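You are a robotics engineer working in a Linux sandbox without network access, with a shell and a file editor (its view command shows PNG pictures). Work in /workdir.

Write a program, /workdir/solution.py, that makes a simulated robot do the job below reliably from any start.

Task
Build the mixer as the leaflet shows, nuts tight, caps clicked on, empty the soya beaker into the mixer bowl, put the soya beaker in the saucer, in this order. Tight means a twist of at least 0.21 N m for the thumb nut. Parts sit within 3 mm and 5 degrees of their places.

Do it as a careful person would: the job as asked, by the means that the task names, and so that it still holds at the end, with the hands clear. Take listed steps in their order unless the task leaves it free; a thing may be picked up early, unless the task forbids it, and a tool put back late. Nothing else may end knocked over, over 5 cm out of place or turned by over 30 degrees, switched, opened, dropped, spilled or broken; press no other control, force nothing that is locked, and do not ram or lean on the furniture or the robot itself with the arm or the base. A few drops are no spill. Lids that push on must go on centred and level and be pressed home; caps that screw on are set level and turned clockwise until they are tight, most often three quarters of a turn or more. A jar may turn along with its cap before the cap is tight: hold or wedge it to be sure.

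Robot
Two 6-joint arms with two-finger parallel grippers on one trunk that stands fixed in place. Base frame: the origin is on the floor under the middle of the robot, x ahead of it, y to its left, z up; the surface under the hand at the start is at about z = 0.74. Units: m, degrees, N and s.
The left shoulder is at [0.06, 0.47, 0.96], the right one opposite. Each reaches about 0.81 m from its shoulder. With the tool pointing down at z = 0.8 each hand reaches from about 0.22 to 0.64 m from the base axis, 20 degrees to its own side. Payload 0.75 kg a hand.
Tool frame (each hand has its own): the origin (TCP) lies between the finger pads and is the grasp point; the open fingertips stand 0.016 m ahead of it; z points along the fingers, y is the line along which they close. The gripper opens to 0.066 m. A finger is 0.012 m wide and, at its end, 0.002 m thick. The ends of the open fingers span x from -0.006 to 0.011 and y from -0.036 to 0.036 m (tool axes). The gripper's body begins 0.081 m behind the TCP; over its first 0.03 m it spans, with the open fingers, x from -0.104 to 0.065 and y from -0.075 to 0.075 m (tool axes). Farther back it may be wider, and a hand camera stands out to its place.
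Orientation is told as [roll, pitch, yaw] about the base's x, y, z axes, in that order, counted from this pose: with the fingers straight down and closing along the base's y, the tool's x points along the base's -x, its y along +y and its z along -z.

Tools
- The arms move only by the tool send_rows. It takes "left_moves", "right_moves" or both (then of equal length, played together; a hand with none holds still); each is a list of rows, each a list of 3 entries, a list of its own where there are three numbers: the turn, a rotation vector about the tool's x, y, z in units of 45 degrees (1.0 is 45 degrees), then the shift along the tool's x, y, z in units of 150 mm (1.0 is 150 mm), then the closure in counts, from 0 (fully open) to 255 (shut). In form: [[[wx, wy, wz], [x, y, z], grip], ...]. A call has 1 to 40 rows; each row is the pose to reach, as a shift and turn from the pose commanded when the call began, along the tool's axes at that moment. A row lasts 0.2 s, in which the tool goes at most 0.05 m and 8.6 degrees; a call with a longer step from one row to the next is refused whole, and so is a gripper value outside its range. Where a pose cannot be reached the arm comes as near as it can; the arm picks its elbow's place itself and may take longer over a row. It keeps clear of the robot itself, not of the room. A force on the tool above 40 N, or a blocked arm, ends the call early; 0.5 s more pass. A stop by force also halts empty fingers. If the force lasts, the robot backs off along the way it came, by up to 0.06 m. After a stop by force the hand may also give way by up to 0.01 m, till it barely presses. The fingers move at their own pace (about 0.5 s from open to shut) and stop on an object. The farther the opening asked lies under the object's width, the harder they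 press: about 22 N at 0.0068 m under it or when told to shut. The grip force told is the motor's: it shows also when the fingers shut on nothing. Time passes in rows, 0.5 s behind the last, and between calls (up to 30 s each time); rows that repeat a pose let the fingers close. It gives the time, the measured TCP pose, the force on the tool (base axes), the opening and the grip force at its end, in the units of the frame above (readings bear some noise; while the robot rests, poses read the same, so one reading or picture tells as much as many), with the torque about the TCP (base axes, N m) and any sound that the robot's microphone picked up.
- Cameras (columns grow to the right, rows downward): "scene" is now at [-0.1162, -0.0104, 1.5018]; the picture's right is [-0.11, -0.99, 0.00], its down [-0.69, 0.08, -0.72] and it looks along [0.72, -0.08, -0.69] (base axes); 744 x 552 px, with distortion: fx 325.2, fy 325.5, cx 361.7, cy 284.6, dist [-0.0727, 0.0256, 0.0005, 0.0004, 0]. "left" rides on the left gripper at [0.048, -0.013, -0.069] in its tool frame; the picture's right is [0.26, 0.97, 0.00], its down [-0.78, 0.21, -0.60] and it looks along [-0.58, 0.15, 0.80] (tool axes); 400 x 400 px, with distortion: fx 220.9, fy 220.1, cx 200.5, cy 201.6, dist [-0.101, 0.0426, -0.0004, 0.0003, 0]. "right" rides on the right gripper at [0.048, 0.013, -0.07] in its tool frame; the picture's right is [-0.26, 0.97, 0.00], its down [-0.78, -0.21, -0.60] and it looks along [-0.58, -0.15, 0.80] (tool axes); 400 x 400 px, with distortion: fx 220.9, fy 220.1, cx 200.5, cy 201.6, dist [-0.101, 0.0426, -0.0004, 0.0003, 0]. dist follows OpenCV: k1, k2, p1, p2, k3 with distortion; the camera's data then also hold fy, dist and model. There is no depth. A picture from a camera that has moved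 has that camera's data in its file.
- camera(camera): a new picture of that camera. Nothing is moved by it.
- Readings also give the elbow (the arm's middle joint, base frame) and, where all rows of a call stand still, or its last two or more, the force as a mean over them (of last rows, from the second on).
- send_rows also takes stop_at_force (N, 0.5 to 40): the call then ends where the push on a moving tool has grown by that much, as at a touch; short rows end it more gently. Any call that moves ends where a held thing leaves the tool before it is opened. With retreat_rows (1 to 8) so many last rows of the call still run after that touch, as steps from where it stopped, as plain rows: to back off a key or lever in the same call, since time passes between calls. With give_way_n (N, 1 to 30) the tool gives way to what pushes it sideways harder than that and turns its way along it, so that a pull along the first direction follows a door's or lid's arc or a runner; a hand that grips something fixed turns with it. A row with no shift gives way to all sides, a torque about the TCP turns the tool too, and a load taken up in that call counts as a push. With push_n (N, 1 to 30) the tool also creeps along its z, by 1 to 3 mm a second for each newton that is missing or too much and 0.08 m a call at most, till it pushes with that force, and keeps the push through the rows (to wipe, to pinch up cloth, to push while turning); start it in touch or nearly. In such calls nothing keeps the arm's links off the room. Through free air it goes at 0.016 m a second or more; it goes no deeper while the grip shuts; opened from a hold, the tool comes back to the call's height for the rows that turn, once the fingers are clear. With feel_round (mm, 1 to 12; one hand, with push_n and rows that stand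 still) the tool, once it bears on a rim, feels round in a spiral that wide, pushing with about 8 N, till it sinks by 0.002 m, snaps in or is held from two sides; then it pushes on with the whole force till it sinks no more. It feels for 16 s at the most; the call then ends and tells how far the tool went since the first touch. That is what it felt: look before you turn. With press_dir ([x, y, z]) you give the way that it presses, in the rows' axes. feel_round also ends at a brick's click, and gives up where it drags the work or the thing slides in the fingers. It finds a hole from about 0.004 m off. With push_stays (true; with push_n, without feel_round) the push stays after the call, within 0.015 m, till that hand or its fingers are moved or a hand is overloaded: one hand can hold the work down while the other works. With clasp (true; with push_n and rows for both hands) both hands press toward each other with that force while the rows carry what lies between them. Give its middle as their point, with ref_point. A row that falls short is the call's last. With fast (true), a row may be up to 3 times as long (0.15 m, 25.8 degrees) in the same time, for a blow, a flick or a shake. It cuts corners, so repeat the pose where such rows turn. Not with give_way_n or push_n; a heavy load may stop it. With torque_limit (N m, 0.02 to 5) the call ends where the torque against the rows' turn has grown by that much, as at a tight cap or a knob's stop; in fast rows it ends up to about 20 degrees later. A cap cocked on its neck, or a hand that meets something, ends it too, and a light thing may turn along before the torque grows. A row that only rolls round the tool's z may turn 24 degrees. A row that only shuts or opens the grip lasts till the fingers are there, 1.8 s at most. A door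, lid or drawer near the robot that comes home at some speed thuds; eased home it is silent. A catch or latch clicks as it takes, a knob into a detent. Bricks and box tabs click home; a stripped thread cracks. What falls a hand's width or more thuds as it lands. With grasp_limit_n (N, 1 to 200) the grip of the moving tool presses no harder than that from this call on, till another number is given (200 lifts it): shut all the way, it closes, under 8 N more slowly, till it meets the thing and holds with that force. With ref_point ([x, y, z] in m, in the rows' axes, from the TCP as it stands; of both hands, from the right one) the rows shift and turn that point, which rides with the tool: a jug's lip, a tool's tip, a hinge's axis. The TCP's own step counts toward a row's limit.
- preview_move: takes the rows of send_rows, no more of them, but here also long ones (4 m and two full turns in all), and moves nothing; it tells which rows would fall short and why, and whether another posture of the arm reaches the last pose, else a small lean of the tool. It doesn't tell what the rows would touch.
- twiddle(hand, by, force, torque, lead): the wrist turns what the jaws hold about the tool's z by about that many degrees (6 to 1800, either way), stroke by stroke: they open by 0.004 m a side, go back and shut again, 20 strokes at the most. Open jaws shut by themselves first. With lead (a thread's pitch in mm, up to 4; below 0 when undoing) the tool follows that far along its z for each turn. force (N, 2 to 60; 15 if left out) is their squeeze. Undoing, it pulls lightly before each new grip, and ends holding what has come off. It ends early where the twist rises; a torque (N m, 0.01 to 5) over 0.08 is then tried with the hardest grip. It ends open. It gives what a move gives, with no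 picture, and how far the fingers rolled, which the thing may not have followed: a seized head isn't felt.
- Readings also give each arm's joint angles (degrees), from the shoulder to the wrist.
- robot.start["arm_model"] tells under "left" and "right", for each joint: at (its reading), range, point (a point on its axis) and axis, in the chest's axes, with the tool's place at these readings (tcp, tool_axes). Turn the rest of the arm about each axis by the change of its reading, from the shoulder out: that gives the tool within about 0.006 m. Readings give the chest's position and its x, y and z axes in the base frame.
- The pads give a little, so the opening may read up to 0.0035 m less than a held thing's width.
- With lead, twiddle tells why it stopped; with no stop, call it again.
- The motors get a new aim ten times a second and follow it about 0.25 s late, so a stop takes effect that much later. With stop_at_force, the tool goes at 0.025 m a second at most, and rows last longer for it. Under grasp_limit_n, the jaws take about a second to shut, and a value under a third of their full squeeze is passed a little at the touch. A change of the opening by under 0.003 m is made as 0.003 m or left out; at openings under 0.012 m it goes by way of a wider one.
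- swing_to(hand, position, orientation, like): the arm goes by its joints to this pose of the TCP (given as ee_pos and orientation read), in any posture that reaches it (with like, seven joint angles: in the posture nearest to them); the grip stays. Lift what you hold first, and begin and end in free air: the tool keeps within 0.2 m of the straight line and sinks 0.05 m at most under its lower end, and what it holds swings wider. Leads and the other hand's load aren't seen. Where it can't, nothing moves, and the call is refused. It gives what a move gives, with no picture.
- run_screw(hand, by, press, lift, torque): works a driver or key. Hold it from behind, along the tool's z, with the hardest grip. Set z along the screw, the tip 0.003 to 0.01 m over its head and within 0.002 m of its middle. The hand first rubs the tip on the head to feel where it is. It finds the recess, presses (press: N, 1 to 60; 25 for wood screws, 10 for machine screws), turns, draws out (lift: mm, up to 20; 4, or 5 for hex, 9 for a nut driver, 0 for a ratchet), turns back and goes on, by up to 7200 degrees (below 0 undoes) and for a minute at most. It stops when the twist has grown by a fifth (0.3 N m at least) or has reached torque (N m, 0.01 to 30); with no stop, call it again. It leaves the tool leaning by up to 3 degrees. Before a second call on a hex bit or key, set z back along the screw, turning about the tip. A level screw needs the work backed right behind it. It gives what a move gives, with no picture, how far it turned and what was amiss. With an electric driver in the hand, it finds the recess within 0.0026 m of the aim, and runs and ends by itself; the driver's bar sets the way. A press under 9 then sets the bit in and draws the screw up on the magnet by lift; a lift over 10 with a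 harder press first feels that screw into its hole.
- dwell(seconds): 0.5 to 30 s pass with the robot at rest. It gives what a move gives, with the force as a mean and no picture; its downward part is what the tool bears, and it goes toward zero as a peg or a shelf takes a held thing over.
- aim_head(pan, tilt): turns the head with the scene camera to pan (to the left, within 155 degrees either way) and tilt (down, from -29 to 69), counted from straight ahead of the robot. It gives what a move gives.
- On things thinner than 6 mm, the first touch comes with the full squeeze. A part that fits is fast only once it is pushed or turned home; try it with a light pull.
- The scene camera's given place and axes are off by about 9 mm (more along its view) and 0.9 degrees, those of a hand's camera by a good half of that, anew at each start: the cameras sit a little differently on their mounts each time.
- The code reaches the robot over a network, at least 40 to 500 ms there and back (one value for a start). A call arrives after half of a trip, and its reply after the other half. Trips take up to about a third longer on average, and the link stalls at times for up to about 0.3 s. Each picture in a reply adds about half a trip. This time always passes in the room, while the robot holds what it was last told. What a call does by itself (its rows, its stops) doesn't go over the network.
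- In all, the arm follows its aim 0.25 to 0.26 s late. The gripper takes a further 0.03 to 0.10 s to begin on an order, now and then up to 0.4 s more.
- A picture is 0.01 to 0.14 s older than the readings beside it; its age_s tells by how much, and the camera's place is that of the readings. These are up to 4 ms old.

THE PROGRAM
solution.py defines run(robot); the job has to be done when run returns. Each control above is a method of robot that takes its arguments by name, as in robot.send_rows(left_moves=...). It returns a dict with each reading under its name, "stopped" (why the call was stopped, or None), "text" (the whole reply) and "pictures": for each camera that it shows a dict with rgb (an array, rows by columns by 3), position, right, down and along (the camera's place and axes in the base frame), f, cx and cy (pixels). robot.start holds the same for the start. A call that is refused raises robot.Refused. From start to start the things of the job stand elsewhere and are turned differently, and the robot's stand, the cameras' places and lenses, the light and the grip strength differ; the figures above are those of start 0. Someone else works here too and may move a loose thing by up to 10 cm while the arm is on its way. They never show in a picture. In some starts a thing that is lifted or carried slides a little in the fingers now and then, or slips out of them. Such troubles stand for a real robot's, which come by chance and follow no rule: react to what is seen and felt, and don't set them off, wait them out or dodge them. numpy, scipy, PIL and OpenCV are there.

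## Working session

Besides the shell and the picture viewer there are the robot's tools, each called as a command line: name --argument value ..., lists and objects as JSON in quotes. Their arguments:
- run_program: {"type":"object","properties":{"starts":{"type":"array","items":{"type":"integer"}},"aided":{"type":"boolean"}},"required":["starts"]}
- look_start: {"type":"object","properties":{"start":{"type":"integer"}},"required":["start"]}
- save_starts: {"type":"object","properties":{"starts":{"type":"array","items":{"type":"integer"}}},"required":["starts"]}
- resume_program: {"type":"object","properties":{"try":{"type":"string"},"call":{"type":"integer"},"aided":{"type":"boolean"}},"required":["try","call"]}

Start 0 reads:
t: 0.0
left_ee_pos: [0.3251, 0.1404, 1.0572]
left_orientation: [0.5, 0.5, -0.1]
left_ft_force: [-0.2, 0.2, 0.2]
left_ft_torque: [0.0, 0.0, -0.04]
left_finger_gap: 0.066
left_grasp_force: 0.0
left_joint angles: [51.2, 13.0, 0.0, 73.5, 0.1, 94.2, 51.0]
left_elbow: [0.1389, 0.3721, 1.2389]
right_ee_pos: [0.313, -0.1658, 1.0574]
right_orientation: [-0.6, 0.4, 0.1]
right_ft_force: [-0.2, -0.3, -0.1]
right_ft_torque: [0.02, -0.05, 0.03]
right_finger_gap: 0.066
right_grasp_force: 0.1
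right_joint angles: [50.3, 7.5, 0.0, 81.0, 0.0, 92.2, 50.1]
right_elbow: [0.123, -0.3939, 1.2499]
chest position: [-0.0, 0.0001, 0.9599]
chest axes: [[1.0, 0.0, 0.0], [0.0, 1.0, 0.0], [0.0, 0.0, 1.0]]
head pan, tilt: [-6.5, 43.9]
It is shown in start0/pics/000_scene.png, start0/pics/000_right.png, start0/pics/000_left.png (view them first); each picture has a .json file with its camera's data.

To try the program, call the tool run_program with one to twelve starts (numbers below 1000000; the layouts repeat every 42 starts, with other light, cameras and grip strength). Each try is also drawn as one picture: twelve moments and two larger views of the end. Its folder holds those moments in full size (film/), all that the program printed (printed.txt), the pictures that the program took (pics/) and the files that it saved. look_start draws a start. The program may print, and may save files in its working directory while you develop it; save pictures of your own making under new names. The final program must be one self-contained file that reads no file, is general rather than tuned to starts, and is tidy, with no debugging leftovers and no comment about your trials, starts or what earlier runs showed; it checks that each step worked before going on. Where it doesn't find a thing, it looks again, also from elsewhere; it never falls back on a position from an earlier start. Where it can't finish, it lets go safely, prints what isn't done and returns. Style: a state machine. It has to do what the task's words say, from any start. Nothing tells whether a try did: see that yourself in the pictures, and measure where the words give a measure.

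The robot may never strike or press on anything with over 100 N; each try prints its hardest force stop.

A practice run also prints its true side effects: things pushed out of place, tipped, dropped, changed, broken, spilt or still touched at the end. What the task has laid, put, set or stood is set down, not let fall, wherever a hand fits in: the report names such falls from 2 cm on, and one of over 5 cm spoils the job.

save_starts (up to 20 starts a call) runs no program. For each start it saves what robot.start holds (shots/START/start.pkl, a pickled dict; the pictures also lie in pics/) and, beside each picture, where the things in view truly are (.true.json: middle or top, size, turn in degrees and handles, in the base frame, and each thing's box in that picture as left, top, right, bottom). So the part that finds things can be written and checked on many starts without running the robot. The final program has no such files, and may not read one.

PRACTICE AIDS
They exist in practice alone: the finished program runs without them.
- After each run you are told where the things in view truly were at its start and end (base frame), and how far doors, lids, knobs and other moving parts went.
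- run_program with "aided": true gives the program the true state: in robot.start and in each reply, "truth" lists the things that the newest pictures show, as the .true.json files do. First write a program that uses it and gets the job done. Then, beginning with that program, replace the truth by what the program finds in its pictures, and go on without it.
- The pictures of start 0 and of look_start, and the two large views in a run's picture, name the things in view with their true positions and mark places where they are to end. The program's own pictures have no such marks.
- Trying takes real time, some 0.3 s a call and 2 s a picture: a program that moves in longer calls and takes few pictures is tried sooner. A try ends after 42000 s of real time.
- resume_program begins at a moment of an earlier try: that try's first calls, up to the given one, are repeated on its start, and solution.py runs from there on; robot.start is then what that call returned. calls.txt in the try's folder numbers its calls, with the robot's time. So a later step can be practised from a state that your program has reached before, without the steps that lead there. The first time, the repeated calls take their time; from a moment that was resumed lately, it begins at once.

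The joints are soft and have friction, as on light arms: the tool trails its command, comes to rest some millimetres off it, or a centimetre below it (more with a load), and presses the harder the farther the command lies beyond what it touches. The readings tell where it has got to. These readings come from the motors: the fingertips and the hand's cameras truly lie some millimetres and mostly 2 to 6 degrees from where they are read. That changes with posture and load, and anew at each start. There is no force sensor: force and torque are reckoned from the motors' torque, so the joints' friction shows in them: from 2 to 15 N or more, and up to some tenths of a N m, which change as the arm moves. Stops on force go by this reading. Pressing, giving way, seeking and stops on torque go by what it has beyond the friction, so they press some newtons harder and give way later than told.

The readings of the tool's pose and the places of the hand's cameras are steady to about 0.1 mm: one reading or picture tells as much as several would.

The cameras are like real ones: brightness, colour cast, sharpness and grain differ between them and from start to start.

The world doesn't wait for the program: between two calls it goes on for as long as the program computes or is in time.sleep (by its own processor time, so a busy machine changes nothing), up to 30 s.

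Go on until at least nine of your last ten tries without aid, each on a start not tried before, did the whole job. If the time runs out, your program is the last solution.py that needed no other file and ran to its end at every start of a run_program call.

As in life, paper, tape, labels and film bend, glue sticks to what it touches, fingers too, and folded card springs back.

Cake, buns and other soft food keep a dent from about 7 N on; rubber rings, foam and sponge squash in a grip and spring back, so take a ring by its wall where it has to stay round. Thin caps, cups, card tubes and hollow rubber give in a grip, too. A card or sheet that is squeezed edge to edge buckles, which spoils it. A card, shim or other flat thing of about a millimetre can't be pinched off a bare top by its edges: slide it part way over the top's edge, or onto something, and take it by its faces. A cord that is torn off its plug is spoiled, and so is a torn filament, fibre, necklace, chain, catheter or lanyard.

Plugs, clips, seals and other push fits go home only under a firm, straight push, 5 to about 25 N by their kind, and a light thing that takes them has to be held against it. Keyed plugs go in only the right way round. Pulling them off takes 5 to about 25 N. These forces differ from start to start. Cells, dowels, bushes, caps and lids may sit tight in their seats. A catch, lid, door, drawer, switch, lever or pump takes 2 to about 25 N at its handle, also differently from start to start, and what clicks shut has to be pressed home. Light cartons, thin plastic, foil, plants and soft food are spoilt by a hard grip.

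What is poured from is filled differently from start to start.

```bash
cd /workdir; ls -laR . | head -50; nproc; free -g; python3 -c "import cv2, numpy, scipy; print(cv2.__version__, numpy.__version__, scipy.__version__)"; python3 --version; cat start0/pics/*.json
```

```text
.:
total 16
drwxr-xr-x  4 agent agent 4096 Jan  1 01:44 .
drwxr-xr-x 22 root  root  4096 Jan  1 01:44 ..
drwxr-xr-x  2 agent agent 4096 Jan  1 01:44 pics
drwxr-xr-x  3 agent agent 4096 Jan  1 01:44 start0

./pics:
total 8
drwxr-xr-x 2 agent agent 4096 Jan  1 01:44 .
drwxr-xr-x 4 agent agent 4096 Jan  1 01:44 ..

./start0:
total 12
drwxr-xr-x 3 agent agent 4096 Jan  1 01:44 .
drwxr-xr-x 4 agent agent 4096 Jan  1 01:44 ..
drwxr-xr-x 2 agent agent 4096 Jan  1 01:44 pics

./start0/pics:
total 900
drwxr-xr-x 2 agent agent   4096 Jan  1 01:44 .
drwxr-xr-x 3 agent agent   4096 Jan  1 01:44 ..
-rw-r--r-- 1 agent agent    273 Jan  1  1970 000_left.json
-rw-r--r-- 1 agent agent 192316 Jan  1  1970 000_left.png
-rw-r--r-- 1 agent agent    278 Jan  1  1970 000_right.json
-rw-r--r-- 1 agent agent 255238 Jan  1  1970 000_right.png
-rw-r--r-- 1 agent agent    279 Jan  1  1970 000_scene.json
-rw-r--r-- 1 agent agent 449807 Jan  1  1970 000_scene.png
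2
               total        used        free      shared  buff/cache   available
Mem:               3           0           3           0           0           3
Swap:              0           0           0
4.12.0 2.3.5 1.16.1
Python 3.13.15
{"position": [0.278, 0.1279, 1.1268], "right": [-0.2555, 0.9667, 0.01], "down": [0.7805, 0.2003, 0.5922], "along": [0.5705, 0.1591, -0.8057], "f": 220.9, "cx": 200.5, "cy": 201.6, "fy": 220.1, "dist": [-0.101, 0.0426, -0.0004, 0.0003, 0], "model": "radial", "age_s": 0.041}{"position": [0.2667, -0.1526, 1.1275], "right": [0.2527, 0.9675, -0.0117], "down": [0.7809, -0.1969, 0.5928], "along": [0.5713, -0.159, -0.8052], "f": 220.9, "cx": 200.5, "cy": 201.6, "fy": 220.1, "dist": [-0.101, 0.0426, -0.0004, 0.0003, 0], "model": "radial", "age_s": 0.021}{"position": [-0.1162, -0.0104, 1.5018], "right": [-0.1138, -0.9935, 0.0], "down": [-0.6883, 0.0789, -0.7211], "along": [0.7164, -0.0821, -0.6928], "f": 325.2, "cx": 361.7, "cy": 284.6, "fy": 325.5, "dist": [-0.0727, 0.0256, 0.0005, 0.0004, 0], "model": "radial", "age_s": 0.032}
```

View /workdir/start0/pics/000_scene.png

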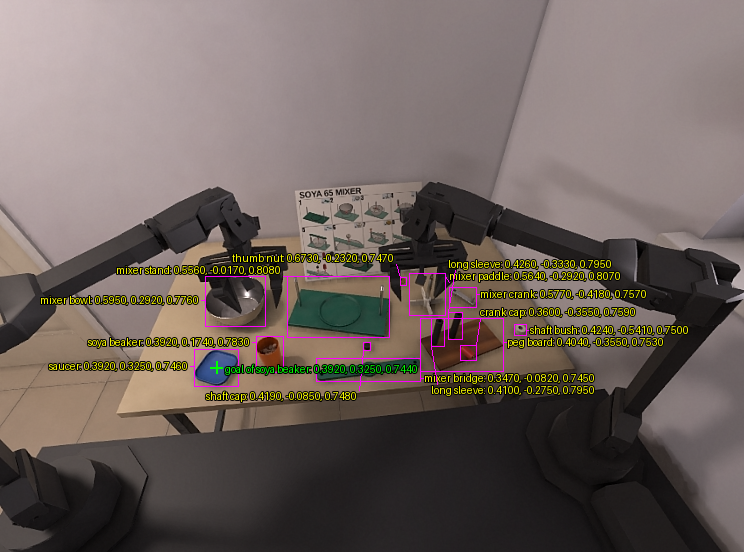

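View /workdir/start0/pics/000_right.png

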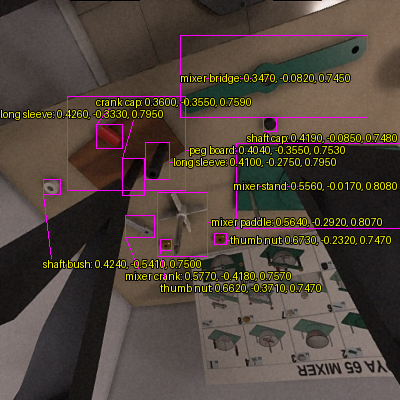

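View /workdir/start0/pics/000_left.png

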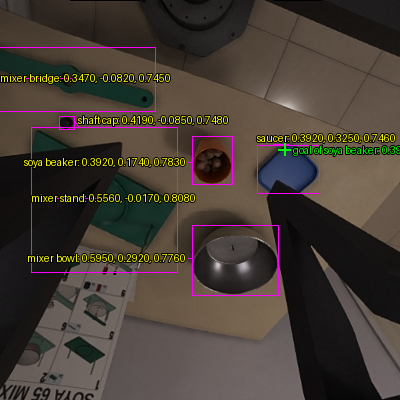

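save_starts --starts '[0,1,2,3,4,5,6,7,8,9,10,11,12,13,14,15,16,17,18,19]'

```text
shots/0: start.pkl, pics/000_scene.true.json, pics/000_right.true.json, pics/000_left.true.json
shots/1: start.pkl, pics/000_scene.true.json, pics/000_right.true.json, pics/000_left.true.json
shots/2: start.pkl, pics/000_scene.true.json, pics/000_right.true.json, pics/000_left.true.json
shots/3: start.pkl, pics/000_scene.true.json, pics/000_right.true.json, pics/000_left.true.json
shots/4: start.pkl, pics/000_scene.true.json, pics/000_right.true.json, pics/000_left.true.json
shots/5: start.pkl, pics/000_scene.true.json, pics/000_right.true.json, pics/000_left.true.json
shots/6: start.pkl, pics/000_scene.true.json, pics/000_right.true.json, pics/000_left.true.json
shots/7: start.pkl, pics/000_scene.true.json, pics/000_right.true.json, pics/000_left.true.json
shots/8: start.pkl, pics/000_scene.true.json, pics/000_right.true.json, pics/000_left.true.json
shots/9: start.pkl, pics/000_scene.true.json, pics/000_right.true.json, pics/000_left.true.json
shots/10: start.pkl, pics/000_scene.true.json, pics/000_right.true.json, pics/000_left.true.json
shots/11: start.pkl, pics/000_scene.true.json, pics/000_right.true.json, pics/000_left.true.json
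shots/12: start.pkl, pics/000_scene.true.json, pics/000_right.true.json, pics/000_left.true.json
shots/13: start.pkl, pics/000_scene.true.json, pics/000_right.true.json, pics/000_left.true.json
shots/14: start.pkl, pics/000_scene.true.json, pics/000_right.true.json, pics/000_left.true.json
shots/15: start.pkl, pics/000_scene.true.json, pics/000_right.true.json, pics/000_left.true.json
shots/16: start.pkl, pics/000_scene.true.json, pics/000_right.true.json, pics/000_left.true.json
shots/17: start.pkl, pics/000_scene.true.json, pics/000_right.true.json, pics/000_left.true.json
shots/18: start.pkl, pics/000_scene.true.json, pics/000_right.true.json, pics/000_left.true.json
shots/19: start.pkl, pics/000_scene.true.json, pics/000_right.true.json, pics/000_left.true.json
```

look_start --start 1

```text
t: 0.0
left_ee_pos: [0.2801, 0.0766, 1.0569]
left_orientation: [0.6, 0.4, 0.0]
left_ft_force: [0.6, -0.1, -0.1]
left_ft_torque: [-0.05, -0.02, 0.01]
left_finger_gap: 0.066
left_grasp_force: 0.0
left_joint angles: [60.8, 19.2, 0.0, 64.5, 0.1, 97.0, 60.7]
left_elbow: [0.1361, 0.3349, 1.2241]
right_ee_pos: [0.2597, -0.1294, 1.1043]
right_orientation: [-0.6, 0.3, 0.1]
right_ft_force: [-0.4, -0.8, 0.0]
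right_ft_torque: [-0.04, -0.01, 0.01]
right_finger_gap: 0.066
right_grasp_force: 0.1
right_joint angles: [59.6, 8.3, 0.0, 71.0, 0.0, 101.4, 59.5]
right_elbow: [0.112, -0.382, 1.2481]
chest position: [0.0003, 0.0001, 0.96]
chest axes: [[1.0, 0.0, 0.0], [0.0, 1.0, 0.0], [0.0, 0.0, 1.0]]
head pan, tilt: [-5.4, 54.2]
pictures: runs/002_start1/pics/000_scene.png, runs/002_start1/pics/000_right.png, runs/002_start1/pics/000_left.png
```

```bash
cd /workdir; cat shots/0/pics/000_scene.true.json; echo; python3 -c "
import pickle
d=pickle.load(open('shots/0/start.pkl','rb'))
for k,v in d.items():
    if k=='pictures':
        for c,p in v.items():
            print(c,{kk:(vv if kk!='rgb' else vv.shape) for kk,vv in p.items()})
    else: print(k,':',v)
"; ls -R runs
```

```text
{"time_s": 0.0, "things": [{"name": "mixer stand", "centre": [0.556, -0.017, 0.808], "size": [0.29, 0.15, 0.137], "yaw": -105.0, "tilt": 0, "foot_top_z": [0.74, 0.877], "box": [287, 276, 389, 337]}, {"name": "mixer bowl", "centre": [0.595, 0.292, 0.776], "size": [0.175, 0.175, 0.072], "yaw": -59.0, "tilt": 0, "foot_top_z": [0.74, 0.812], "box": [205, 276, 265, 326]}, {"name": "mixer paddle", "centre": [0.564, -0.292, 0.807], "size": [0.116, 0.116, 0.133], "yaw": -89.0, "tilt": 0, "foot_top_z": [0.74, 0.873], "box": [409, 273, 445, 315]}, {"name": "mixer bridge", "centre": [0.347, -0.082, 0.745], "size": [0.278, 0.042, 0.01], "yaw": -88.0, "tilt": 0, "foot_top_z": [0.74, 0.75], "box": [316, 358, 420, 381]}, {"name": "long sleeve", "centre": [0.41, -0.275, 0.795], "size": [0.02, 0.02, 0.095], "yaw": -74.0, "tilt": 0, "foot_top_z": [0.748, 0.843], "box": [431, 318, 444, 346]}, {"name": "long sleeve", "centre": [0.426, -0.333, 0.795], "size": [0.02, 0.02, 0.095], "yaw": -74.0, "tilt": 0, "foot_top_z": [0.748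, 0.843], "box": [448, 312, 462, 339]}, {"name": "shaft bush", "centre": [0.424, -0.541, 0.75], "size": [0.03, 0.03, 0.02], "yaw": 39.0, "tilt": 0, "foot_top_z": [0.74, 0.76], "box": [514, 324, 526, 335]}, {"name": "mixer crank", "centre": [0.577, -0.418, 0.757], "size": [0.091, 0.024, 0.034], "yaw": -145.0, "tilt": 0, "foot_top_z": [0.74, 0.774], "box": [449, 287, 476, 307]}, {"name": "thumb nut", "centre": [0.673, -0.232, 0.747], "size": [0.028, 0.028, 0.014], "yaw": -70.0, "tilt": 0, "foot_top_z": [0.74, 0.754], "box": [400, 277, 406, 285]}, {"name": "thumb nut", "centre": [0.662, -0.371, 0.747], "size": [0.028, 0.028, 0.014], "yaw": 37.0, "tilt": 0, "foot_top_z": [0.74, 0.754]}, {"name": "shaft cap", "centre": [0.419, -0.085, 0.748], "size": [0.018, 0.018, 0.016], "yaw": 121.0, "tilt": 0, "foot_top_z": [0.74, 0.756], "box": [363, 342, 370, 350]}, {"name": "crank cap", "centre": [0.36, -0.355, 0.759], "size": [0.022, 0.022, 0.038], "yaw": 31.0, "tilt": 90, "foot_top_z": [0.748, 0.77], "box": [460, 345, 476, 360]}, {"name": "soya beaker", "centre": [0.392, 0.174, 0.783], "size": [0.058, 0.057, 0.085], "yaw": 32.0, "tilt": 0, "foot_top_z": [0.74, 0.825], "box": [256, 336, 283, 372]}, {"name": "saucer", "top": [0.392, 0.325, 0.744], "size": [0.089, 0.089], "yaw": -112.0}, {"name": "saucer", "centre": [0.392, 0.325, 0.746], "size": [0.095, 0.095, 0.012], "yaw": -112.0, "tilt": 0, "foot_top_z": [0.74, 0.752], "box": [194, 349, 238, 386]}, {"name": "peg board", "centre": [0.404, -0.355, 0.753], "size": [0.21, 0.11, 0.026], "yaw": -74.0, "tilt": 0, "foot_top_z": [0.74, 0.766], "box": [420, 318, 503, 371]}]}
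stopped : None
text : t: 0.0
left_ee_pos: [0.3251, 0.1404, 1.0572]
left_orientation: [0.5, 0.5, -0.1]
left_ft_force: [-0.2, 0.2, 0.2]
left_ft_torque: [0.0, 0.0, -0.04]
left_finger_gap: 0.066
left_grasp_force: 0.0
left_joint angles: [51.2, 13.0, 0.0, 73.5, 0.1, 94.2, 51.0]
left_elbow: [0.1389, 0.3721, 1.2389]
right_ee_pos: [0.313, -0.1658, 1.0574]
right_orientation: [-0.6, 0.4, 0.1]
right_ft_force: [-0.2, -0.3, -0.1]
right_ft_torque: [0.02, -0.05, 0.03]
right_finger_gap: 0.066
right_grasp_force: 0.1
right_joint angles: [50.3, 7.5, 0.0, 81.0, 0.0, 92.2, 50.1]
right_elbow: [0.123, -0.3939, 1.2499]
chest position: [-0.0, 0.0001, 0.9599]
chest axes: [[1.0, 0.0, 0.0], [0.0, 1.0, 0.0], [0.0, 0.0, 1.0]]
head pan, tilt: [-6.5, 43.9]
t : 0.0
left_ee_pos : [0.3251, 0.1404, 1.0572]
left_orientation : [0.5, 0.5, -0.1]
left_ft_force : [-0.2, 0.2, 0.2]
left_ft_torque : [0.0, 0.0, -0.04]
left_finger_gap : 0.066
left_grasp_force : 0.0
left_joint angles : [51.2, 13.0, 0.0, 73.5, 0.1, 94.2, 51.0]
left_elbow : [0.1389, 0.3721, 1.2389]
right_ee_pos : [0.313, -0.1658, 1.0574]
right_orientation : [-0.6, 0.4, 0.1]
right_ft_force : [-0.2, -0.3, -0.1]
right_ft_torque : [0.02, -0.05, 0.03]
right_finger_gap : 0.066
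right_grasp_force : 0.1
right_joint angles : [50.3, 7.5, 0.0, 81.0, 0.0, 92.2, 50.1]
right_elbow : [0.123, -0.3939, 1.2499]
chest position : [-0.0, 0.0001, 0.9599]
chest axes : [[1.0, 0.0, 0.0], [0.0, 1.0, 0.0], [0.0, 0.0, 1.0]]
head pan, tilt : [-6.5, 43.9]
scene {'position': array([-0.1162, -0.0104,  1.5018]), 'right': array([-0.1138, -0.9935,  0.    ]), 'down': array([-0.6883,  0.0789, -0.7211]), 'along': array([ 0.7164, -0.0821, -0.6928]), 'f': 325.2, 'cx': 361.7, 'cy': 284.6, 'fy': 325.5, 'dist': array([-0.0727,  0.0256,  0.0005,  0.0004,  0.    ]), 'model': 'radial', 'age_s': 0.032, 'rgb': (552, 744, 3)}
right {'position': array([ 0.2667, -0.1526,  1.1275]), 'right': array([ 0.2527,  0.9675, -0.0117]), 'down': array([ 0.7809, -0.1969,  0.5928]), 'along': array([ 0.5713, -0.159 , -0.8052]), 'f': 220.9, 'cx': 200.5, 'cy': 201.6, 'fy': 220.1, 'dist': array([-0.101 ,  0.0426, -0.0004,  0.0003,  0.    ]), 'model': 'radial', 'age_s': 0.021, 'rgb': (400, 400, 3)}
left {'position': array([0.278 , 0.1279, 1.1268]), 'right': array([-0.2555,  0.9667,  0.01  ]), 'down': array([0.7805, 0.2003, 0.5922]), 'along': array([ 0.5705,  0.1591, -0.8057]), 'f': 220.9, 'cx': 200.5, 'cy': 201.6, 'fy': 220.1, 'dist': array([-0.101 ,  0.0426, -0.0004,  0.0003,  0.    ]), 'model': 'radial', 'age_s': 0.041, 'rgb': (400, 400, 3)}
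arm_model : {'left': {'at': [51.16, 13.02, 0.0, 73.5, 0.09, 94.18, 51.03], 'range': [[-175.0, 175.0], [-104.0, 70.0], [0.0, 0.0], [2.0, 178.0], [-175.0, 175.0], [-105.0, 126.0], [-175.0, 175.0]], 'point': [[0.06, 0.47, -0.0481], [0.06, 0.47, 0.0], [0.06, 0.47, 0.0], [0.1388, 0.3722, 0.2789], [0.264, 0.2167, 0.291], [0.3266, 0.1389, 0.2971], [0.3257, 0.1398, 0.1923]], 'axis': [[0.0, 0.0, -1.0], [0.7789, 0.6272, 0.0], [0.0, 0.0, 0.0], [0.7789, 0.6272, 0.0], [-0.626, 0.7774, -0.0607], [0.7789, 0.6271, -0.0015], [0.0088, -0.0086, 0.9999]], 'slides': [False, False, False, False, False, False, False], 'tcp': [0.3249, 0.1406, 0.0973], 'tool_axes': [[-1.0, 0.0015, 0.0081], [0.0016, 1.0, 0.0086], [-0.0081, 0.0086, -0.9999]]}, 'right': {'at': [50.28, 7.52, 0.0, 81.02, 0.02, 92.2, 50.12], 'range': [[-175.0, 175.0], [-104.0, 70.0], [0.0, 0.0], [2.0, 178.0], [-175.0, 175.0], [-105.0, 126.0], [-175.0, 175.0]], 'point': [[0.06, -0.47, -0.048], [0.06, -0.47, 0.0], [0.06, -0.47, 0.0], [0.1228, -0.3944, 0.2896], [0.2506, -0.2406, 0.2947], [0.3145, -0.1637, 0.2973], [0.3136, -0.1647, 0.1925]], 'axis': [[0.0, 0.0, 1.0], [-0.7691, 0.6391, 0.0], [0.0, 0.0, 0.0], [-0.7691, 0.6391, 0.0], [0.6389, 0.7689, 0.0255], [-0.7691, 0.6391, 0.0004], [-0.0085, -0.0097, -0.9999]], 'slides': [False, False, False, False, False, False, False], 'tcp': [0.3129, -0.1657, 0.0975], 'tool_axes': [[-1.0, -0.0018, 0.0078], [-0.0019, 1.0, -0.0097], [-0.0077, -0.0097, -0.9999]]}}
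runs:
002_start1

runs/002_start1:
pics

runs/002_start1/pics:
000_left.json
000_left.png
000_right.json
000_right.png
000_scene.json
000_scene.png
```

View /workdir/runs/002_start1/pics/000_scene.png

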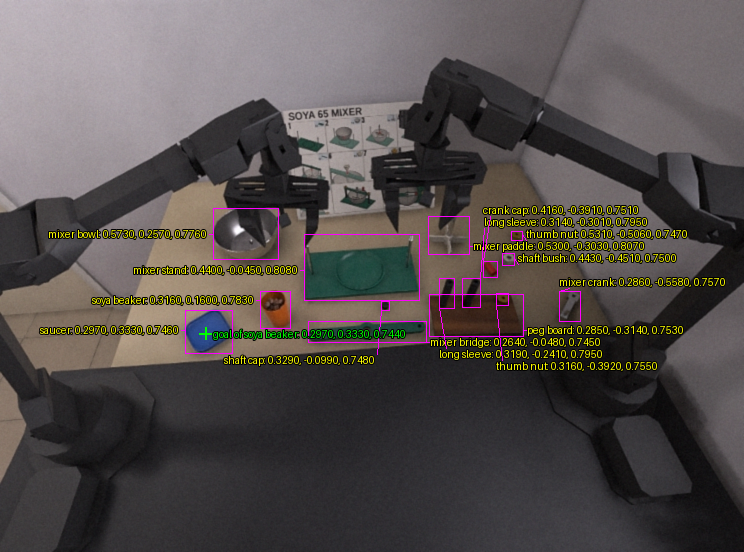

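```bash
cd /workdir; cat > tab.py <<'E'
import json,glob,sys
for s in range(int(sys.argv[1]),int(sys.argv[2])):
    th={}
    for c in ['scene','left','right']:
        for t in json.load(open(f'shots/{s}/pics/000_{c}.true.json'))['things']:
            if 'centre' in t:
                th[(t['name'],tuple(t['centre']))]=t
    print('--',s)
    for k,t in sorted(th.items()):
        print('  ',t['name'],t['centre'],t['size'],t['yaw'],t['tilt'],t['foot_top_z'])
E
python3 tab.py 0 8
```

```text
-- 0
   crank cap [0.36, -0.355, 0.759] [0.022, 0.022, 0.038] 31.0 90 [0.748, 0.77]
   long sleeve [0.41, -0.275, 0.795] [0.02, 0.02, 0.095] -74.0 0 [0.748, 0.843]
   long sleeve [0.426, -0.333, 0.795] [0.02, 0.02, 0.095] -74.0 0 [0.748, 0.843]
   mixer bowl [0.595, 0.292, 0.776] [0.175, 0.175, 0.072] -59.0 0 [0.74, 0.812]
   mixer bridge [0.347, -0.082, 0.745] [0.278, 0.042, 0.01] -88.0 0 [0.74, 0.75]
   mixer crank [0.577, -0.418, 0.757] [0.091, 0.024, 0.034] -145.0 0 [0.74, 0.774]
   mixer paddle [0.564, -0.292, 0.807] [0.116, 0.116, 0.133] -89.0 0 [0.74, 0.873]
   mixer stand [0.556, -0.017, 0.808] [0.29, 0.15, 0.137] -105.0 0 [0.74, 0.877]
   peg board [0.404, -0.355, 0.753] [0.21, 0.11, 0.026] -74.0 0 [0.74, 0.766]
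   saucer [0.392, 0.325, 0.746] [0.095, 0.095, 0.012] -112.0 0 [0.74, 0.752]
   shaft bush [0.424, -0.541, 0.75] [0.03, 0.03, 0.02] 39.0 0 [0.74, 0.76]
   shaft cap [0.419, -0.085, 0.748] [0.018, 0.018, 0.016] 121.0 0 [0.74, 0.756]
   soya beaker [0.392, 0.174, 0.783] [0.058, 0.057, 0.085] 32.0 0 [0.74, 0.825]
   thumb nut [0.662, -0.371, 0.747] [0.028, 0.028, 0.014] 37.0 0 [0.74, 0.754]
   thumb nut [0.673, -0.232, 0.747] [0.028, 0.028, 0.014] -70.0 0 [0.74, 0.754]
-- 1
   crank cap [0.416, -0.391, 0.751] [0.022, 0.022, 0.038] 17.0 90 [0.74, 0.762]
   long sleeve [0.314, -0.301, 0.795] [0.02, 0.02, 0.095] -94.0 0 [0.748, 0.843]
   long sleeve [0.319, -0.241, 0.795] [0.02, 0.02, 0.095] -94.0 0 [0.748, 0.843]
   mixer bowl [0.573, 0.257, 0.776] [0.175, 0.175, 0.072] 89.0 0 [0.74, 0.812]
   mixer bridge [0.264, -0.048, 0.745] [0.278, 0.042, 0.01] -90.0 0 [0.74, 0.75]
   mixer crank [0.286, -0.558, 0.757] [0.091, 0.024, 0.034] 137.0 0 [0.74, 0.774]
   mixer paddle [0.53, -0.303, 0.807] [0.116, 0.116, 0.133] 82.0 0 [0.74, 0.873]
   mixer stand [0.44, -0.045, 0.808] [0.29, 0.15, 0.137] -90.0 0 [0.74, 0.877]
   peg board [0.285, -0.314, 0.753] [0.21, 0.11, 0.026] -94.0 0 [0.74, 0.766]
   saucer [0.297, 0.333, 0.746] [0.095, 0.095, 0.012] 33.0 0 [0.74, 0.752]
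   shaft bush [0.443, -0.451, 0.75] [0.03, 0.03, 0.02] 144.0 0 [0.74, 0.76]
   shaft cap [0.329, -0.099, 0.748] [0.018, 0.018, 0.016] 1.0 0 [0.74, 0.756]
   soya beaker [0.316, 0.16, 0.783] [0.058, 0.057, 0.085] 166.0 0 [0.74, 0.825]
   thumb nut [0.316, -0.392, 0.755] [0.028, 0.028, 0.014] -27.0 0 [0.748, 0.762]
   thumb nut [0.531, -0.506, 0.747] [0.028, 0.028, 0.014] 65.0 0 [0.74, 0.754]
-- 2
   crank cap [0.378, -0.218, 0.751] [0.022, 0.022, 0.038] -62.0 90 [0.74, 0.762]
   long sleeve [0.352, -0.325, 0.795] [0.02, 0.02, 0.095] -86.0 0 [0.748, 0.843]
   long sleeve [0.356, -0.385, 0.795] [0.02, 0.02, 0.095] -86.0 0 [0.748, 0.843]
   mixer bowl [0.581, 0.228, 0.776] [0.175, 0.175, 0.072] 96.0 0 [0.74, 0.812]
   mixer bridge [0.298, -0.133, 0.745] [0.278, 0.042, 0.01] -89.0 0 [0.74, 0.75]
   mixer crank [0.529, -0.55, 0.757] [0.091, 0.024, 0.034] -89.0 0 [0.74, 0.774]
   mixer paddle [0.56, -0.376, 0.807] [0.116, 0.116, 0.133] 179.0 0 [0.74, 0.873]
   mixer stand [0.568, -0.073, 0.808] [0.29, 0.15, 0.137] -103.0 0 [0.74, 0.877]
   peg board [0.329, -0.402, 0.753] [0.21, 0.11, 0.026] -86.0 0 [0.74, 0.766]
   saucer [0.356, 0.249, 0.746] [0.095, 0.095, 0.012] -95.0 0 [0.74, 0.752]
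   shaft bush [0.445, -0.411, 0.75] [0.03, 0.03, 0.02] 59.0 0 [0.74, 0.76]
   shaft cap [0.428, -0.52, 0.748] [0.018, 0.018, 0.016] 29.0 0 [0.74, 0.756]
   soya beaker [0.388, 0.019, 0.783] [0.058, 0.057, 0.085] 17.0 0 [0.74, 0.825]
   thumb nut [0.282, -0.492, 0.755] [0.028, 0.028, 0.014] 129.0 0 [0.748, 0.762]
   thumb nut [0.424, -0.149, 0.747] [0.028, 0.028, 0.014] -173.0 0 [0.74, 0.754]
-- 3
   crank cap [0.559, -0.604, 0.751] [0.022, 0.022, 0.038] -39.0 90 [0.74, 0.762]
   long sleeve [0.376, -0.409, 0.795] [0.02, 0.02, 0.095] -98.0 0 [0.748, 0.843]
   long sleeve [0.384, -0.35, 0.795] [0.02, 0.02, 0.095] -98.0 0 [0.748, 0.843]
   mixer bowl [0.568, 0.318, 0.776] [0.175, 0.175, 0.072] 8.0 0 [0.74, 0.812]
   mixer bridge [0.347, -0.1, 0.745] [0.278, 0.042, 0.01] -90.0 0 [0.74, 0.75]
   mixer crank [0.609, -0.433, 0.757] [0.091, 0.024, 0.034] 140.0 0 [0.74, 0.774]
   mixer paddle [0.558, -0.305, 0.807] [0.116, 0.116, 0.133] -92.0 0 [0.74, 0.873]
   mixer stand [0.512, -0.02, 0.808] [0.29, 0.15, 0.137] 72.0 0 [0.74, 0.877]
   peg board [0.347, -0.421, 0.753] [0.21, 0.11, 0.026] -98.0 0 [0.74, 0.766]
   saucer [0.314, 0.233, 0.746] [0.095, 0.095, 0.012] -76.0 0 [0.74, 0.752]
   shaft bush [0.326, -0.517, 0.758] [0.03, 0.03, 0.02] -87.0 0 [0.748, 0.768]
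   shaft cap [0.395, -0.256, 0.748] [0.018, 0.018, 0.016] 2.0 0 [0.74, 0.756]
   soya beaker [0.306, 0.11, 0.783] [0.058, 0.057, 0.085] -3.0 0 [0.74, 0.825]
   thumb nut [0.436, -0.244, 0.747] [0.028, 0.028, 0.014] -90.0 0 [0.74, 0.754]
   thumb nut [0.445, -0.635, 0.747] [0.028, 0.028, 0.014] -109.0 0 [0.74, 0.754]
-- 4
   crank cap [0.313, -0.412, 0.759] [0.022, 0.022, 0.038] 52.0 90 [0.748, 0.77]
   long sleeve [0.307, -0.312, 0.795] [0.02, 0.02, 0.095] -78.0 0 [0.748, 0.843]
   long sleeve [0.32, -0.371, 0.795] [0.02, 0.02, 0.095] -78.0 0 [0.748, 0.843]
   mixer bowl [0.538, 0.262, 0.776] [0.175, 0.175, 0.072] -153.0 0 [0.74, 0.812]
   mixer bridge [0.249, -0.06, 0.745] [0.278, 0.042, 0.01] -93.0 0 [0.74, 0.75]
   mixer crank [0.539, -0.554, 0.757] [0.091, 0.024, 0.034] 1.0 0 [0.74, 0.774]
   mixer paddle [0.55, -0.383, 0.807] [0.116, 0.116, 0.133] -134.0 0 [0.74, 0.873]
   mixer stand [0.462, -0.037, 0.808] [0.29, 0.15, 0.137] -177.0 0 [0.74, 0.877]
   peg board [0.296, -0.391, 0.753] [0.21, 0.11, 0.026] -78.0 0 [0.74, 0.766]
   saucer [0.298, 0.249, 0.746] [0.095, 0.095, 0.012] -78.0 0 [0.74, 0.752]
   shaft bush [0.368, -0.602, 0.75] [0.03, 0.03, 0.02] 89.0 0 [0.74, 0.76]
   shaft cap [0.398, -0.438, 0.748] [0.018, 0.018, 0.016] 29.0 180 [0.74, 0.756]
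   soya beaker [0.339, 0.101, 0.783] [0.058, 0.057, 0.085] 14.0 0 [0.74, 0.825]
   thumb nut [0.344, -0.174, 0.747] [0.028, 0.028, 0.014] 125.0 0 [0.74, 0.754]
   thumb nut [0.44, -0.236, 0.747] [0.028, 0.028, 0.014] 28.0 0 [0.74, 0.754]
-- 5
   crank cap [0.426, -0.618, 0.751] [0.022, 0.022, 0.038] 59.0 90 [0.74, 0.762]
   long sleeve [0.374, -0.413, 0.795] [0.02, 0.02, 0.095] -96.0 0 [0.748, 0.843]
   long sleeve [0.38, -0.353, 0.795] [0.02, 0.02, 0.095] -96.0 0 [0.748, 0.843]
   mixer bowl [0.569, 0.251, 0.776] [0.175, 0.175, 0.072] 69.0 0 [0.74, 0.812]
   mixer bridge [0.304, -0.089, 0.745] [0.278, 0.042, 0.01] -97.0 0 [0.74, 0.75]
   mixer crank [0.534, -0.589, 0.757] [0.091, 0.024, 0.034] -146.0 0 [0.74, 0.774]
   mixer paddle [0.629, -0.384, 0.807] [0.116, 0.116, 0.133] 108.0 0 [0.74, 0.873]
   mixer stand [0.551, -0.082, 0.808] [0.29, 0.15, 0.137] 61.0 0 [0.74, 0.877]
   saucer [0.335, 0.28, 0.746] [0.095, 0.095, 0.012] -100.0 0 [0.74, 0.752]
   shaft bush [0.616, -0.52, 0.75] [0.03, 0.03, 0.02] -2.0 0 [0.74, 0.76]
   shaft cap [0.506, -0.37, 0.748] [0.018, 0.018, 0.016] -15.0 0 [0.74, 0.756]
   soya beaker [0.393, 0.161, 0.783] [0.058, 0.057, 0.085] 169.0 0 [0.74, 0.825]
   thumb nut [0.275, -0.084, 0.751] [0.028, 0.028, 0.014] 136.0 45 [0.733, 0.769]
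   thumb nut [0.338, -0.279, 0.747] [0.028, 0.028, 0.014] 165.0 0 [0.74, 0.754]
-- 6
   crank cap [0.282, -0.141, 0.751] [0.022, 0.022, 0.038] -70.0 90 [0.74, 0.762]
   long sleeve [0.349, -0.343, 0.795] [0.02, 0.02, 0.095] -85.0 0 [0.748, 0.843]
   long sleeve [0.354, -0.403, 0.795] [0.02, 0.02, 0.095] -85.0 0 [0.748, 0.843]
   mixer bowl [0.541, 0.286, 0.776] [0.175, 0.175, 0.072] -179.0 0 [0.74, 0.812]
   mixer bridge [0.389, -0.084, 0.745] [0.278, 0.042, 0.01] -95.0 0 [0.74, 0.75]
   mixer crank [0.595, -0.545, 0.757] [0.091, 0.024, 0.034] -143.0 0 [0.74, 0.774]
   mixer paddle [0.667, -0.368, 0.807] [0.116, 0.116, 0.133] -40.0 0 [0.74, 0.873]
   mixer stand [0.54, -0.123, 0.808] [0.29, 0.15, 0.137] -90.0 0 [0.74, 0.877]
   peg board [0.328, -0.42, 0.753] [0.21, 0.11, 0.026] -85.0 0 [0.74, 0.766]
   saucer [0.378, 0.274, 0.746] [0.095, 0.095, 0.012] -98.0 0 [0.74, 0.752]
   shaft bush [0.311, -0.509, 0.758] [0.03, 0.03, 0.02] -84.0 0 [0.748, 0.768]
   shaft cap [0.456, -0.479, 0.748] [0.018, 0.018, 0.016] 163.0 0 [0.74, 0.756]
   soya beaker [0.49, 0.11, 0.783] [0.058, 0.057, 0.085] -61.0 0 [0.74, 0.825]
   thumb nut [0.506, -0.503, 0.747] [0.028, 0.028, 0.014] 177.0 0 [0.74, 0.754]
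   thumb nut [0.535, -0.403, 0.747] [0.028, 0.028, 0.014] 53.0 0 [0.74, 0.754]
-- 7
   crank cap [0.427, -0.396, 0.751] [0.022, 0.022, 0.038] 150.0 90 [0.74, 0.762]
   long sleeve [0.338, -0.345, 0.795] [0.02, 0.02, 0.095] -90.0 0 [0.748, 0.843]
   long sleeve [0.338, -0.285, 0.795] [0.02, 0.02, 0.095] -90.0 0 [0.748, 0.843]
   mixer bowl [0.518, 0.274, 0.776] [0.175, 0.175, 0.072] 114.0 0 [0.74, 0.812]
   mixer bridge [0.25, -0.07, 0.745] [0.278, 0.042, 0.01] -96.0 0 [0.74, 0.75]
   mixer crank [0.461, -0.524, 0.757] [0.091, 0.024, 0.034] 121.0 0 [0.74, 0.774]
   mixer paddle [0.557, -0.354, 0.807] [0.116, 0.116, 0.133] -164.0 0 [0.74, 0.873]
   mixer stand [0.466, -0.061, 0.808] [0.29, 0.15, 0.137] -105.0 0 [0.74, 0.877]
   peg board [0.31, -0.36, 0.753] [0.21, 0.11, 0.026] -90.0 0 [0.74, 0.766]
   saucer [0.322, 0.311, 0.746] [0.095, 0.095, 0.012] -89.0 0 [0.74, 0.752]
   shaft bush [0.433, -0.272, 0.75] [0.03, 0.03, 0.02] -142.0 0 [0.74, 0.76]
   shaft cap [0.366, -0.534, 0.748] [0.018, 0.018, 0.016] -38.0 0 [0.74, 0.756]
   soya beaker [0.3, 0.169, 0.783] [0.058, 0.057, 0.085] 101.0 0 [0.74, 0.825]
   thumb nut [0.302, -0.499, 0.747] [0.028, 0.028, 0.014] 52.0 0 [0.74, 0.754]
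   thumb nut [0.315, -0.159, 0.747] [0.028, 0.028, 0.014] -47.0 0 [0.74, 0.754]
```

```bash
cd /workdir; mkdir -p v; python3 -c "
import cv2,pickle,numpy as np
for g in range(2):
  ims=[]
  for s in range(g*6,g*6+6):
    d=pickle.load(open(f'shots/{s}/start.pkl','rb'))
    im=d['pictures']['scene']['rgb'][:,:,::-1].copy()
    cv2.putText(im,str(s),(10,30),0,1,(0,0,255),2)
    ims.append(im)
  cv2.imwrite(f'v/m{g}.png',np.vstack([np.hstack(ims[i:i+2]) for i in (0,2,4)]))
"
```

```text
(no output)
```

View /workdir/v/m0.png

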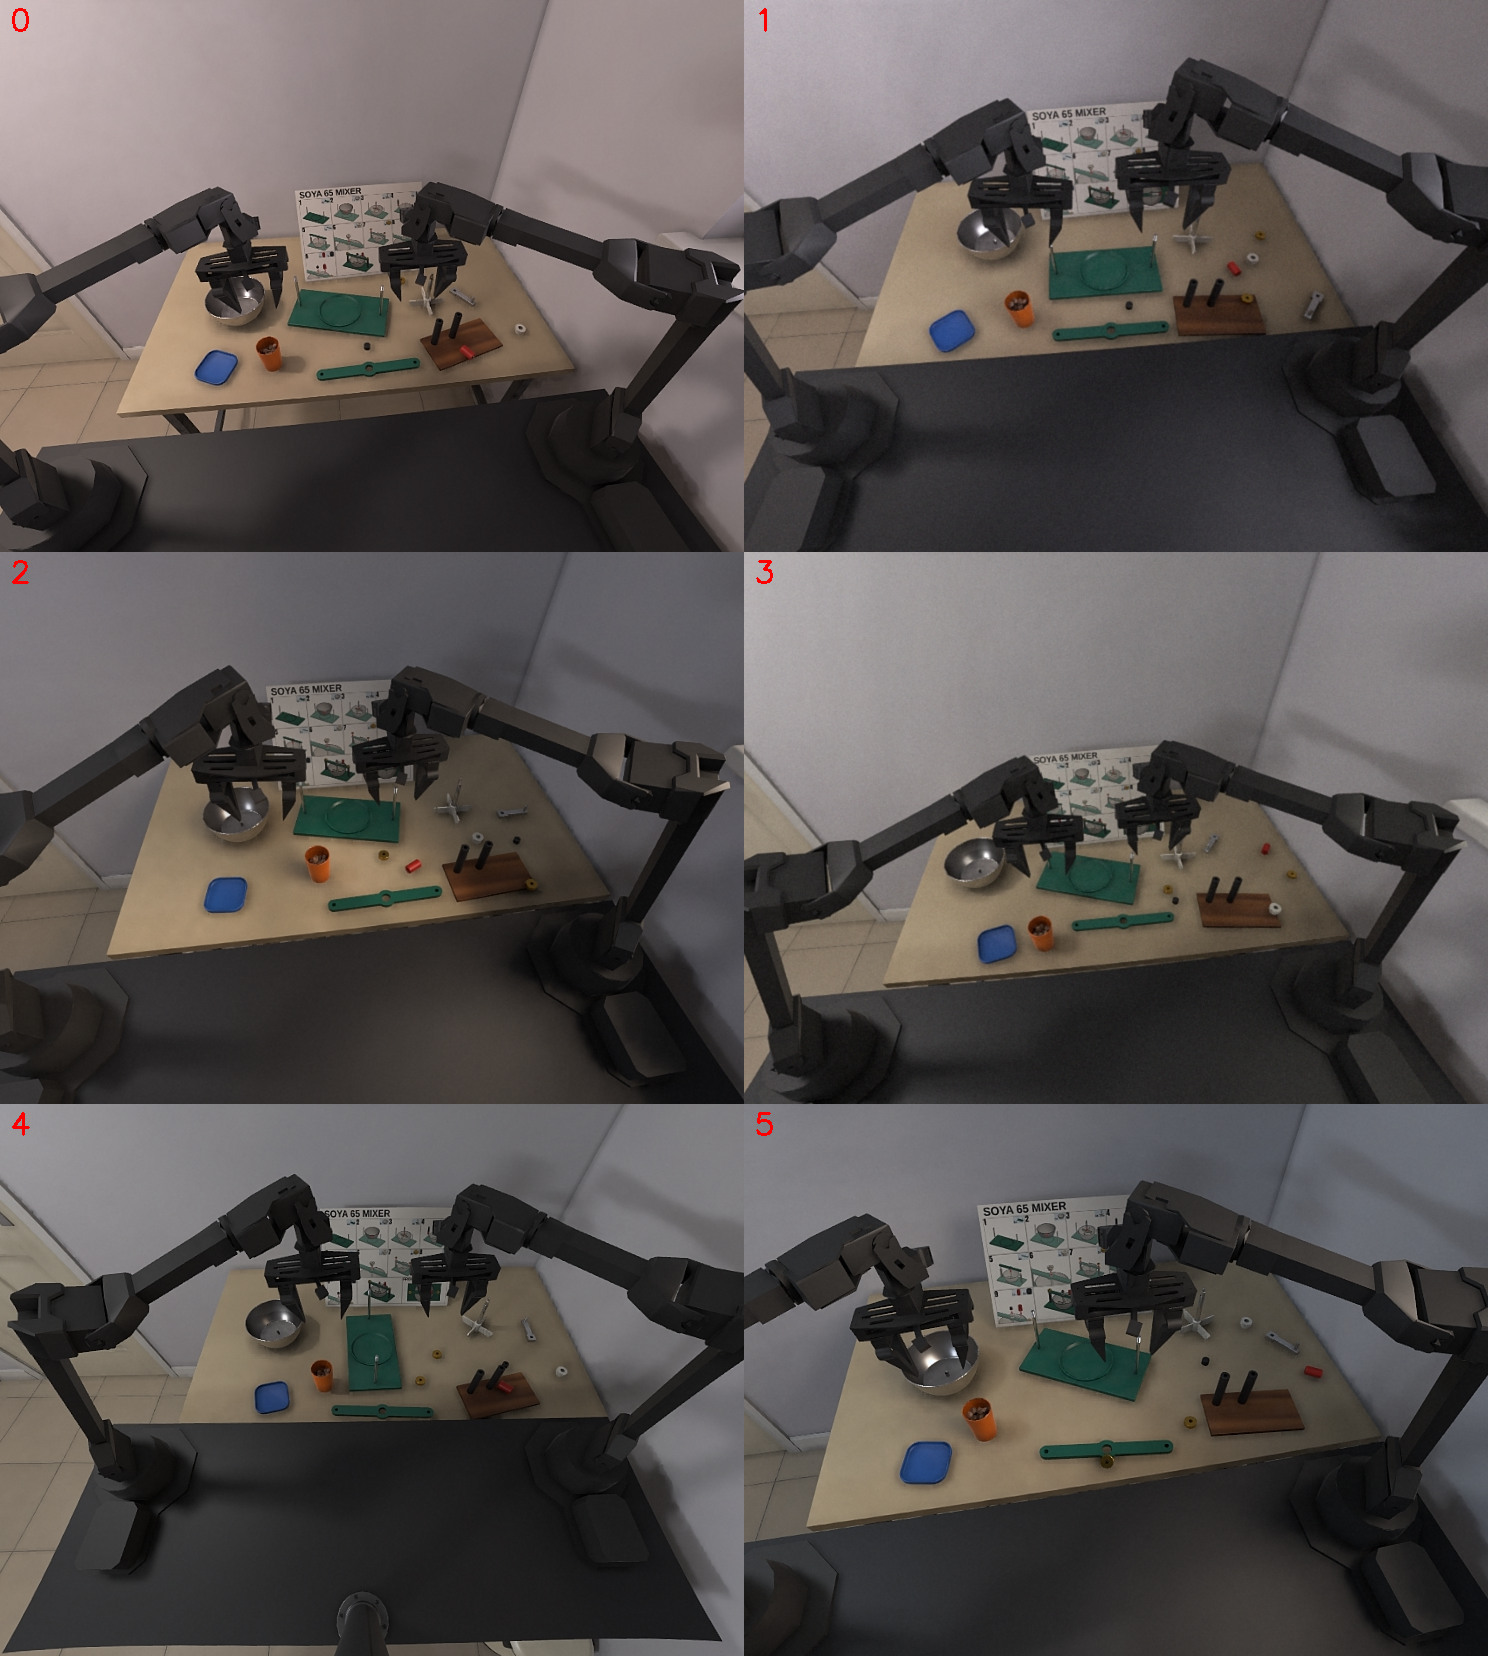

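save_starts --starts '[20,21,22,23,24,25,26,27,28,29,30,31,32,33,34,35,36,37,38,39]'

```text
shots/20: start.pkl, pics/000_scene.true.json, pics/000_right.true.json, pics/000_left.true.json
shots/21: start.pkl, pics/000_scene.true.json, pics/000_right.true.json, pics/000_left.true.json
shots/22: start.pkl, pics/000_scene.true.json, pics/000_right.true.json, pics/000_left.true.json
shots/23: start.pkl, pics/000_scene.true.json, pics/000_right.true.json, pics/000_left.true.json
shots/24: start.pkl, pics/000_scene.true.json, pics/000_right.true.json, pics/000_left.true.json
shots/25: start.pkl, pics/000_scene.true.json, pics/000_right.true.json, pics/000_left.true.json
shots/26: start.pkl, pics/000_scene.true.json, pics/000_right.true.json, pics/000_left.true.json
shots/27: start.pkl, pics/000_scene.true.json, pics/000_right.true.json, pics/000_left.true.json
shots/28: start.pkl, pics/000_scene.true.json, pics/000_right.true.json, pics/000_left.true.json
shots/29: start.pkl, pics/000_scene.true.json, pics/000_right.true.json, pics/000_left.true.json
shots/30: start.pkl, pics/000_scene.true.json, pics/000_right.true.json, pics/000_left.true.json
shots/31: start.pkl, pics/000_scene.true.json, pics/000_right.true.json, pics/000_left.true.json
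shots/32: start.pkl, pics/000_scene.true.json, pics/000_right.true.json, pics/000_left.true.json
shots/33: start.pkl, pics/000_scene.true.json, pics/000_right.true.json, pics/000_left.true.json
shots/34: start.pkl, pics/000_scene.true.json, pics/000_right.true.json, pics/000_left.true.json
shots/35: start.pkl, pics/000_scene.true.json, pics/000_right.true.json, pics/000_left.true.json
shots/36: start.pkl, pics/000_scene.true.json, pics/000_right.true.json, pics/000_left.true.json
shots/37: start.pkl, pics/000_scene.true.json, pics/000_right.true.json, pics/000_left.true.json
shots/38: start.pkl, pics/000_scene.true.json, pics/000_right.true.json, pics/000_left.true.json
shots/39: start.pkl, pics/000_scene.true.json, pics/000_right.true.json, pics/000_left.true.json
```

save_starts --starts '[40,41,42,43,44,45,46,47,84,85,88,89]'

```text
shots/40: start.pkl, pics/000_scene.true.json, pics/000_right.true.json, pics/000_left.true.json
shots/41: start.pkl, pics/000_scene.true.json, pics/000_right.true.json, pics/000_left.true.json
shots/42: start.pkl, pics/000_scene.true.json, pics/000_right.true.json, pics/000_left.true.json
shots/43: start.pkl, pics/000_scene.true.json, pics/000_right.true.json, pics/000_left.true.json
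shots/44: start.pkl, pics/000_scene.true.json, pics/000_right.true.json, pics/000_left.true.json
shots/45: start.pkl, pics/000_scene.true.json, pics/000_right.true.json, pics/000_left.true.json
shots/46: start.pkl, pics/000_scene.true.json, pics/000_right.true.json, pics/000_left.true.json
shots/47: start.pkl, pics/000_scene.true.json, pics/000_right.true.json, pics/000_left.true.json
shots/84: start.pkl, pics/000_scene.true.json, pics/000_right.true.json, pics/000_left.true.json
shots/85: start.pkl, pics/000_scene.true.json, pics/000_right.true.json, pics/000_left.true.json
shots/88: start.pkl, pics/000_scene.true.json, pics/000_right.true.json, pics/000_left.true.json
shots/89: start.pkl, pics/000_scene.true.json, pics/000_right.true.json, pics/000_left.true.json
```

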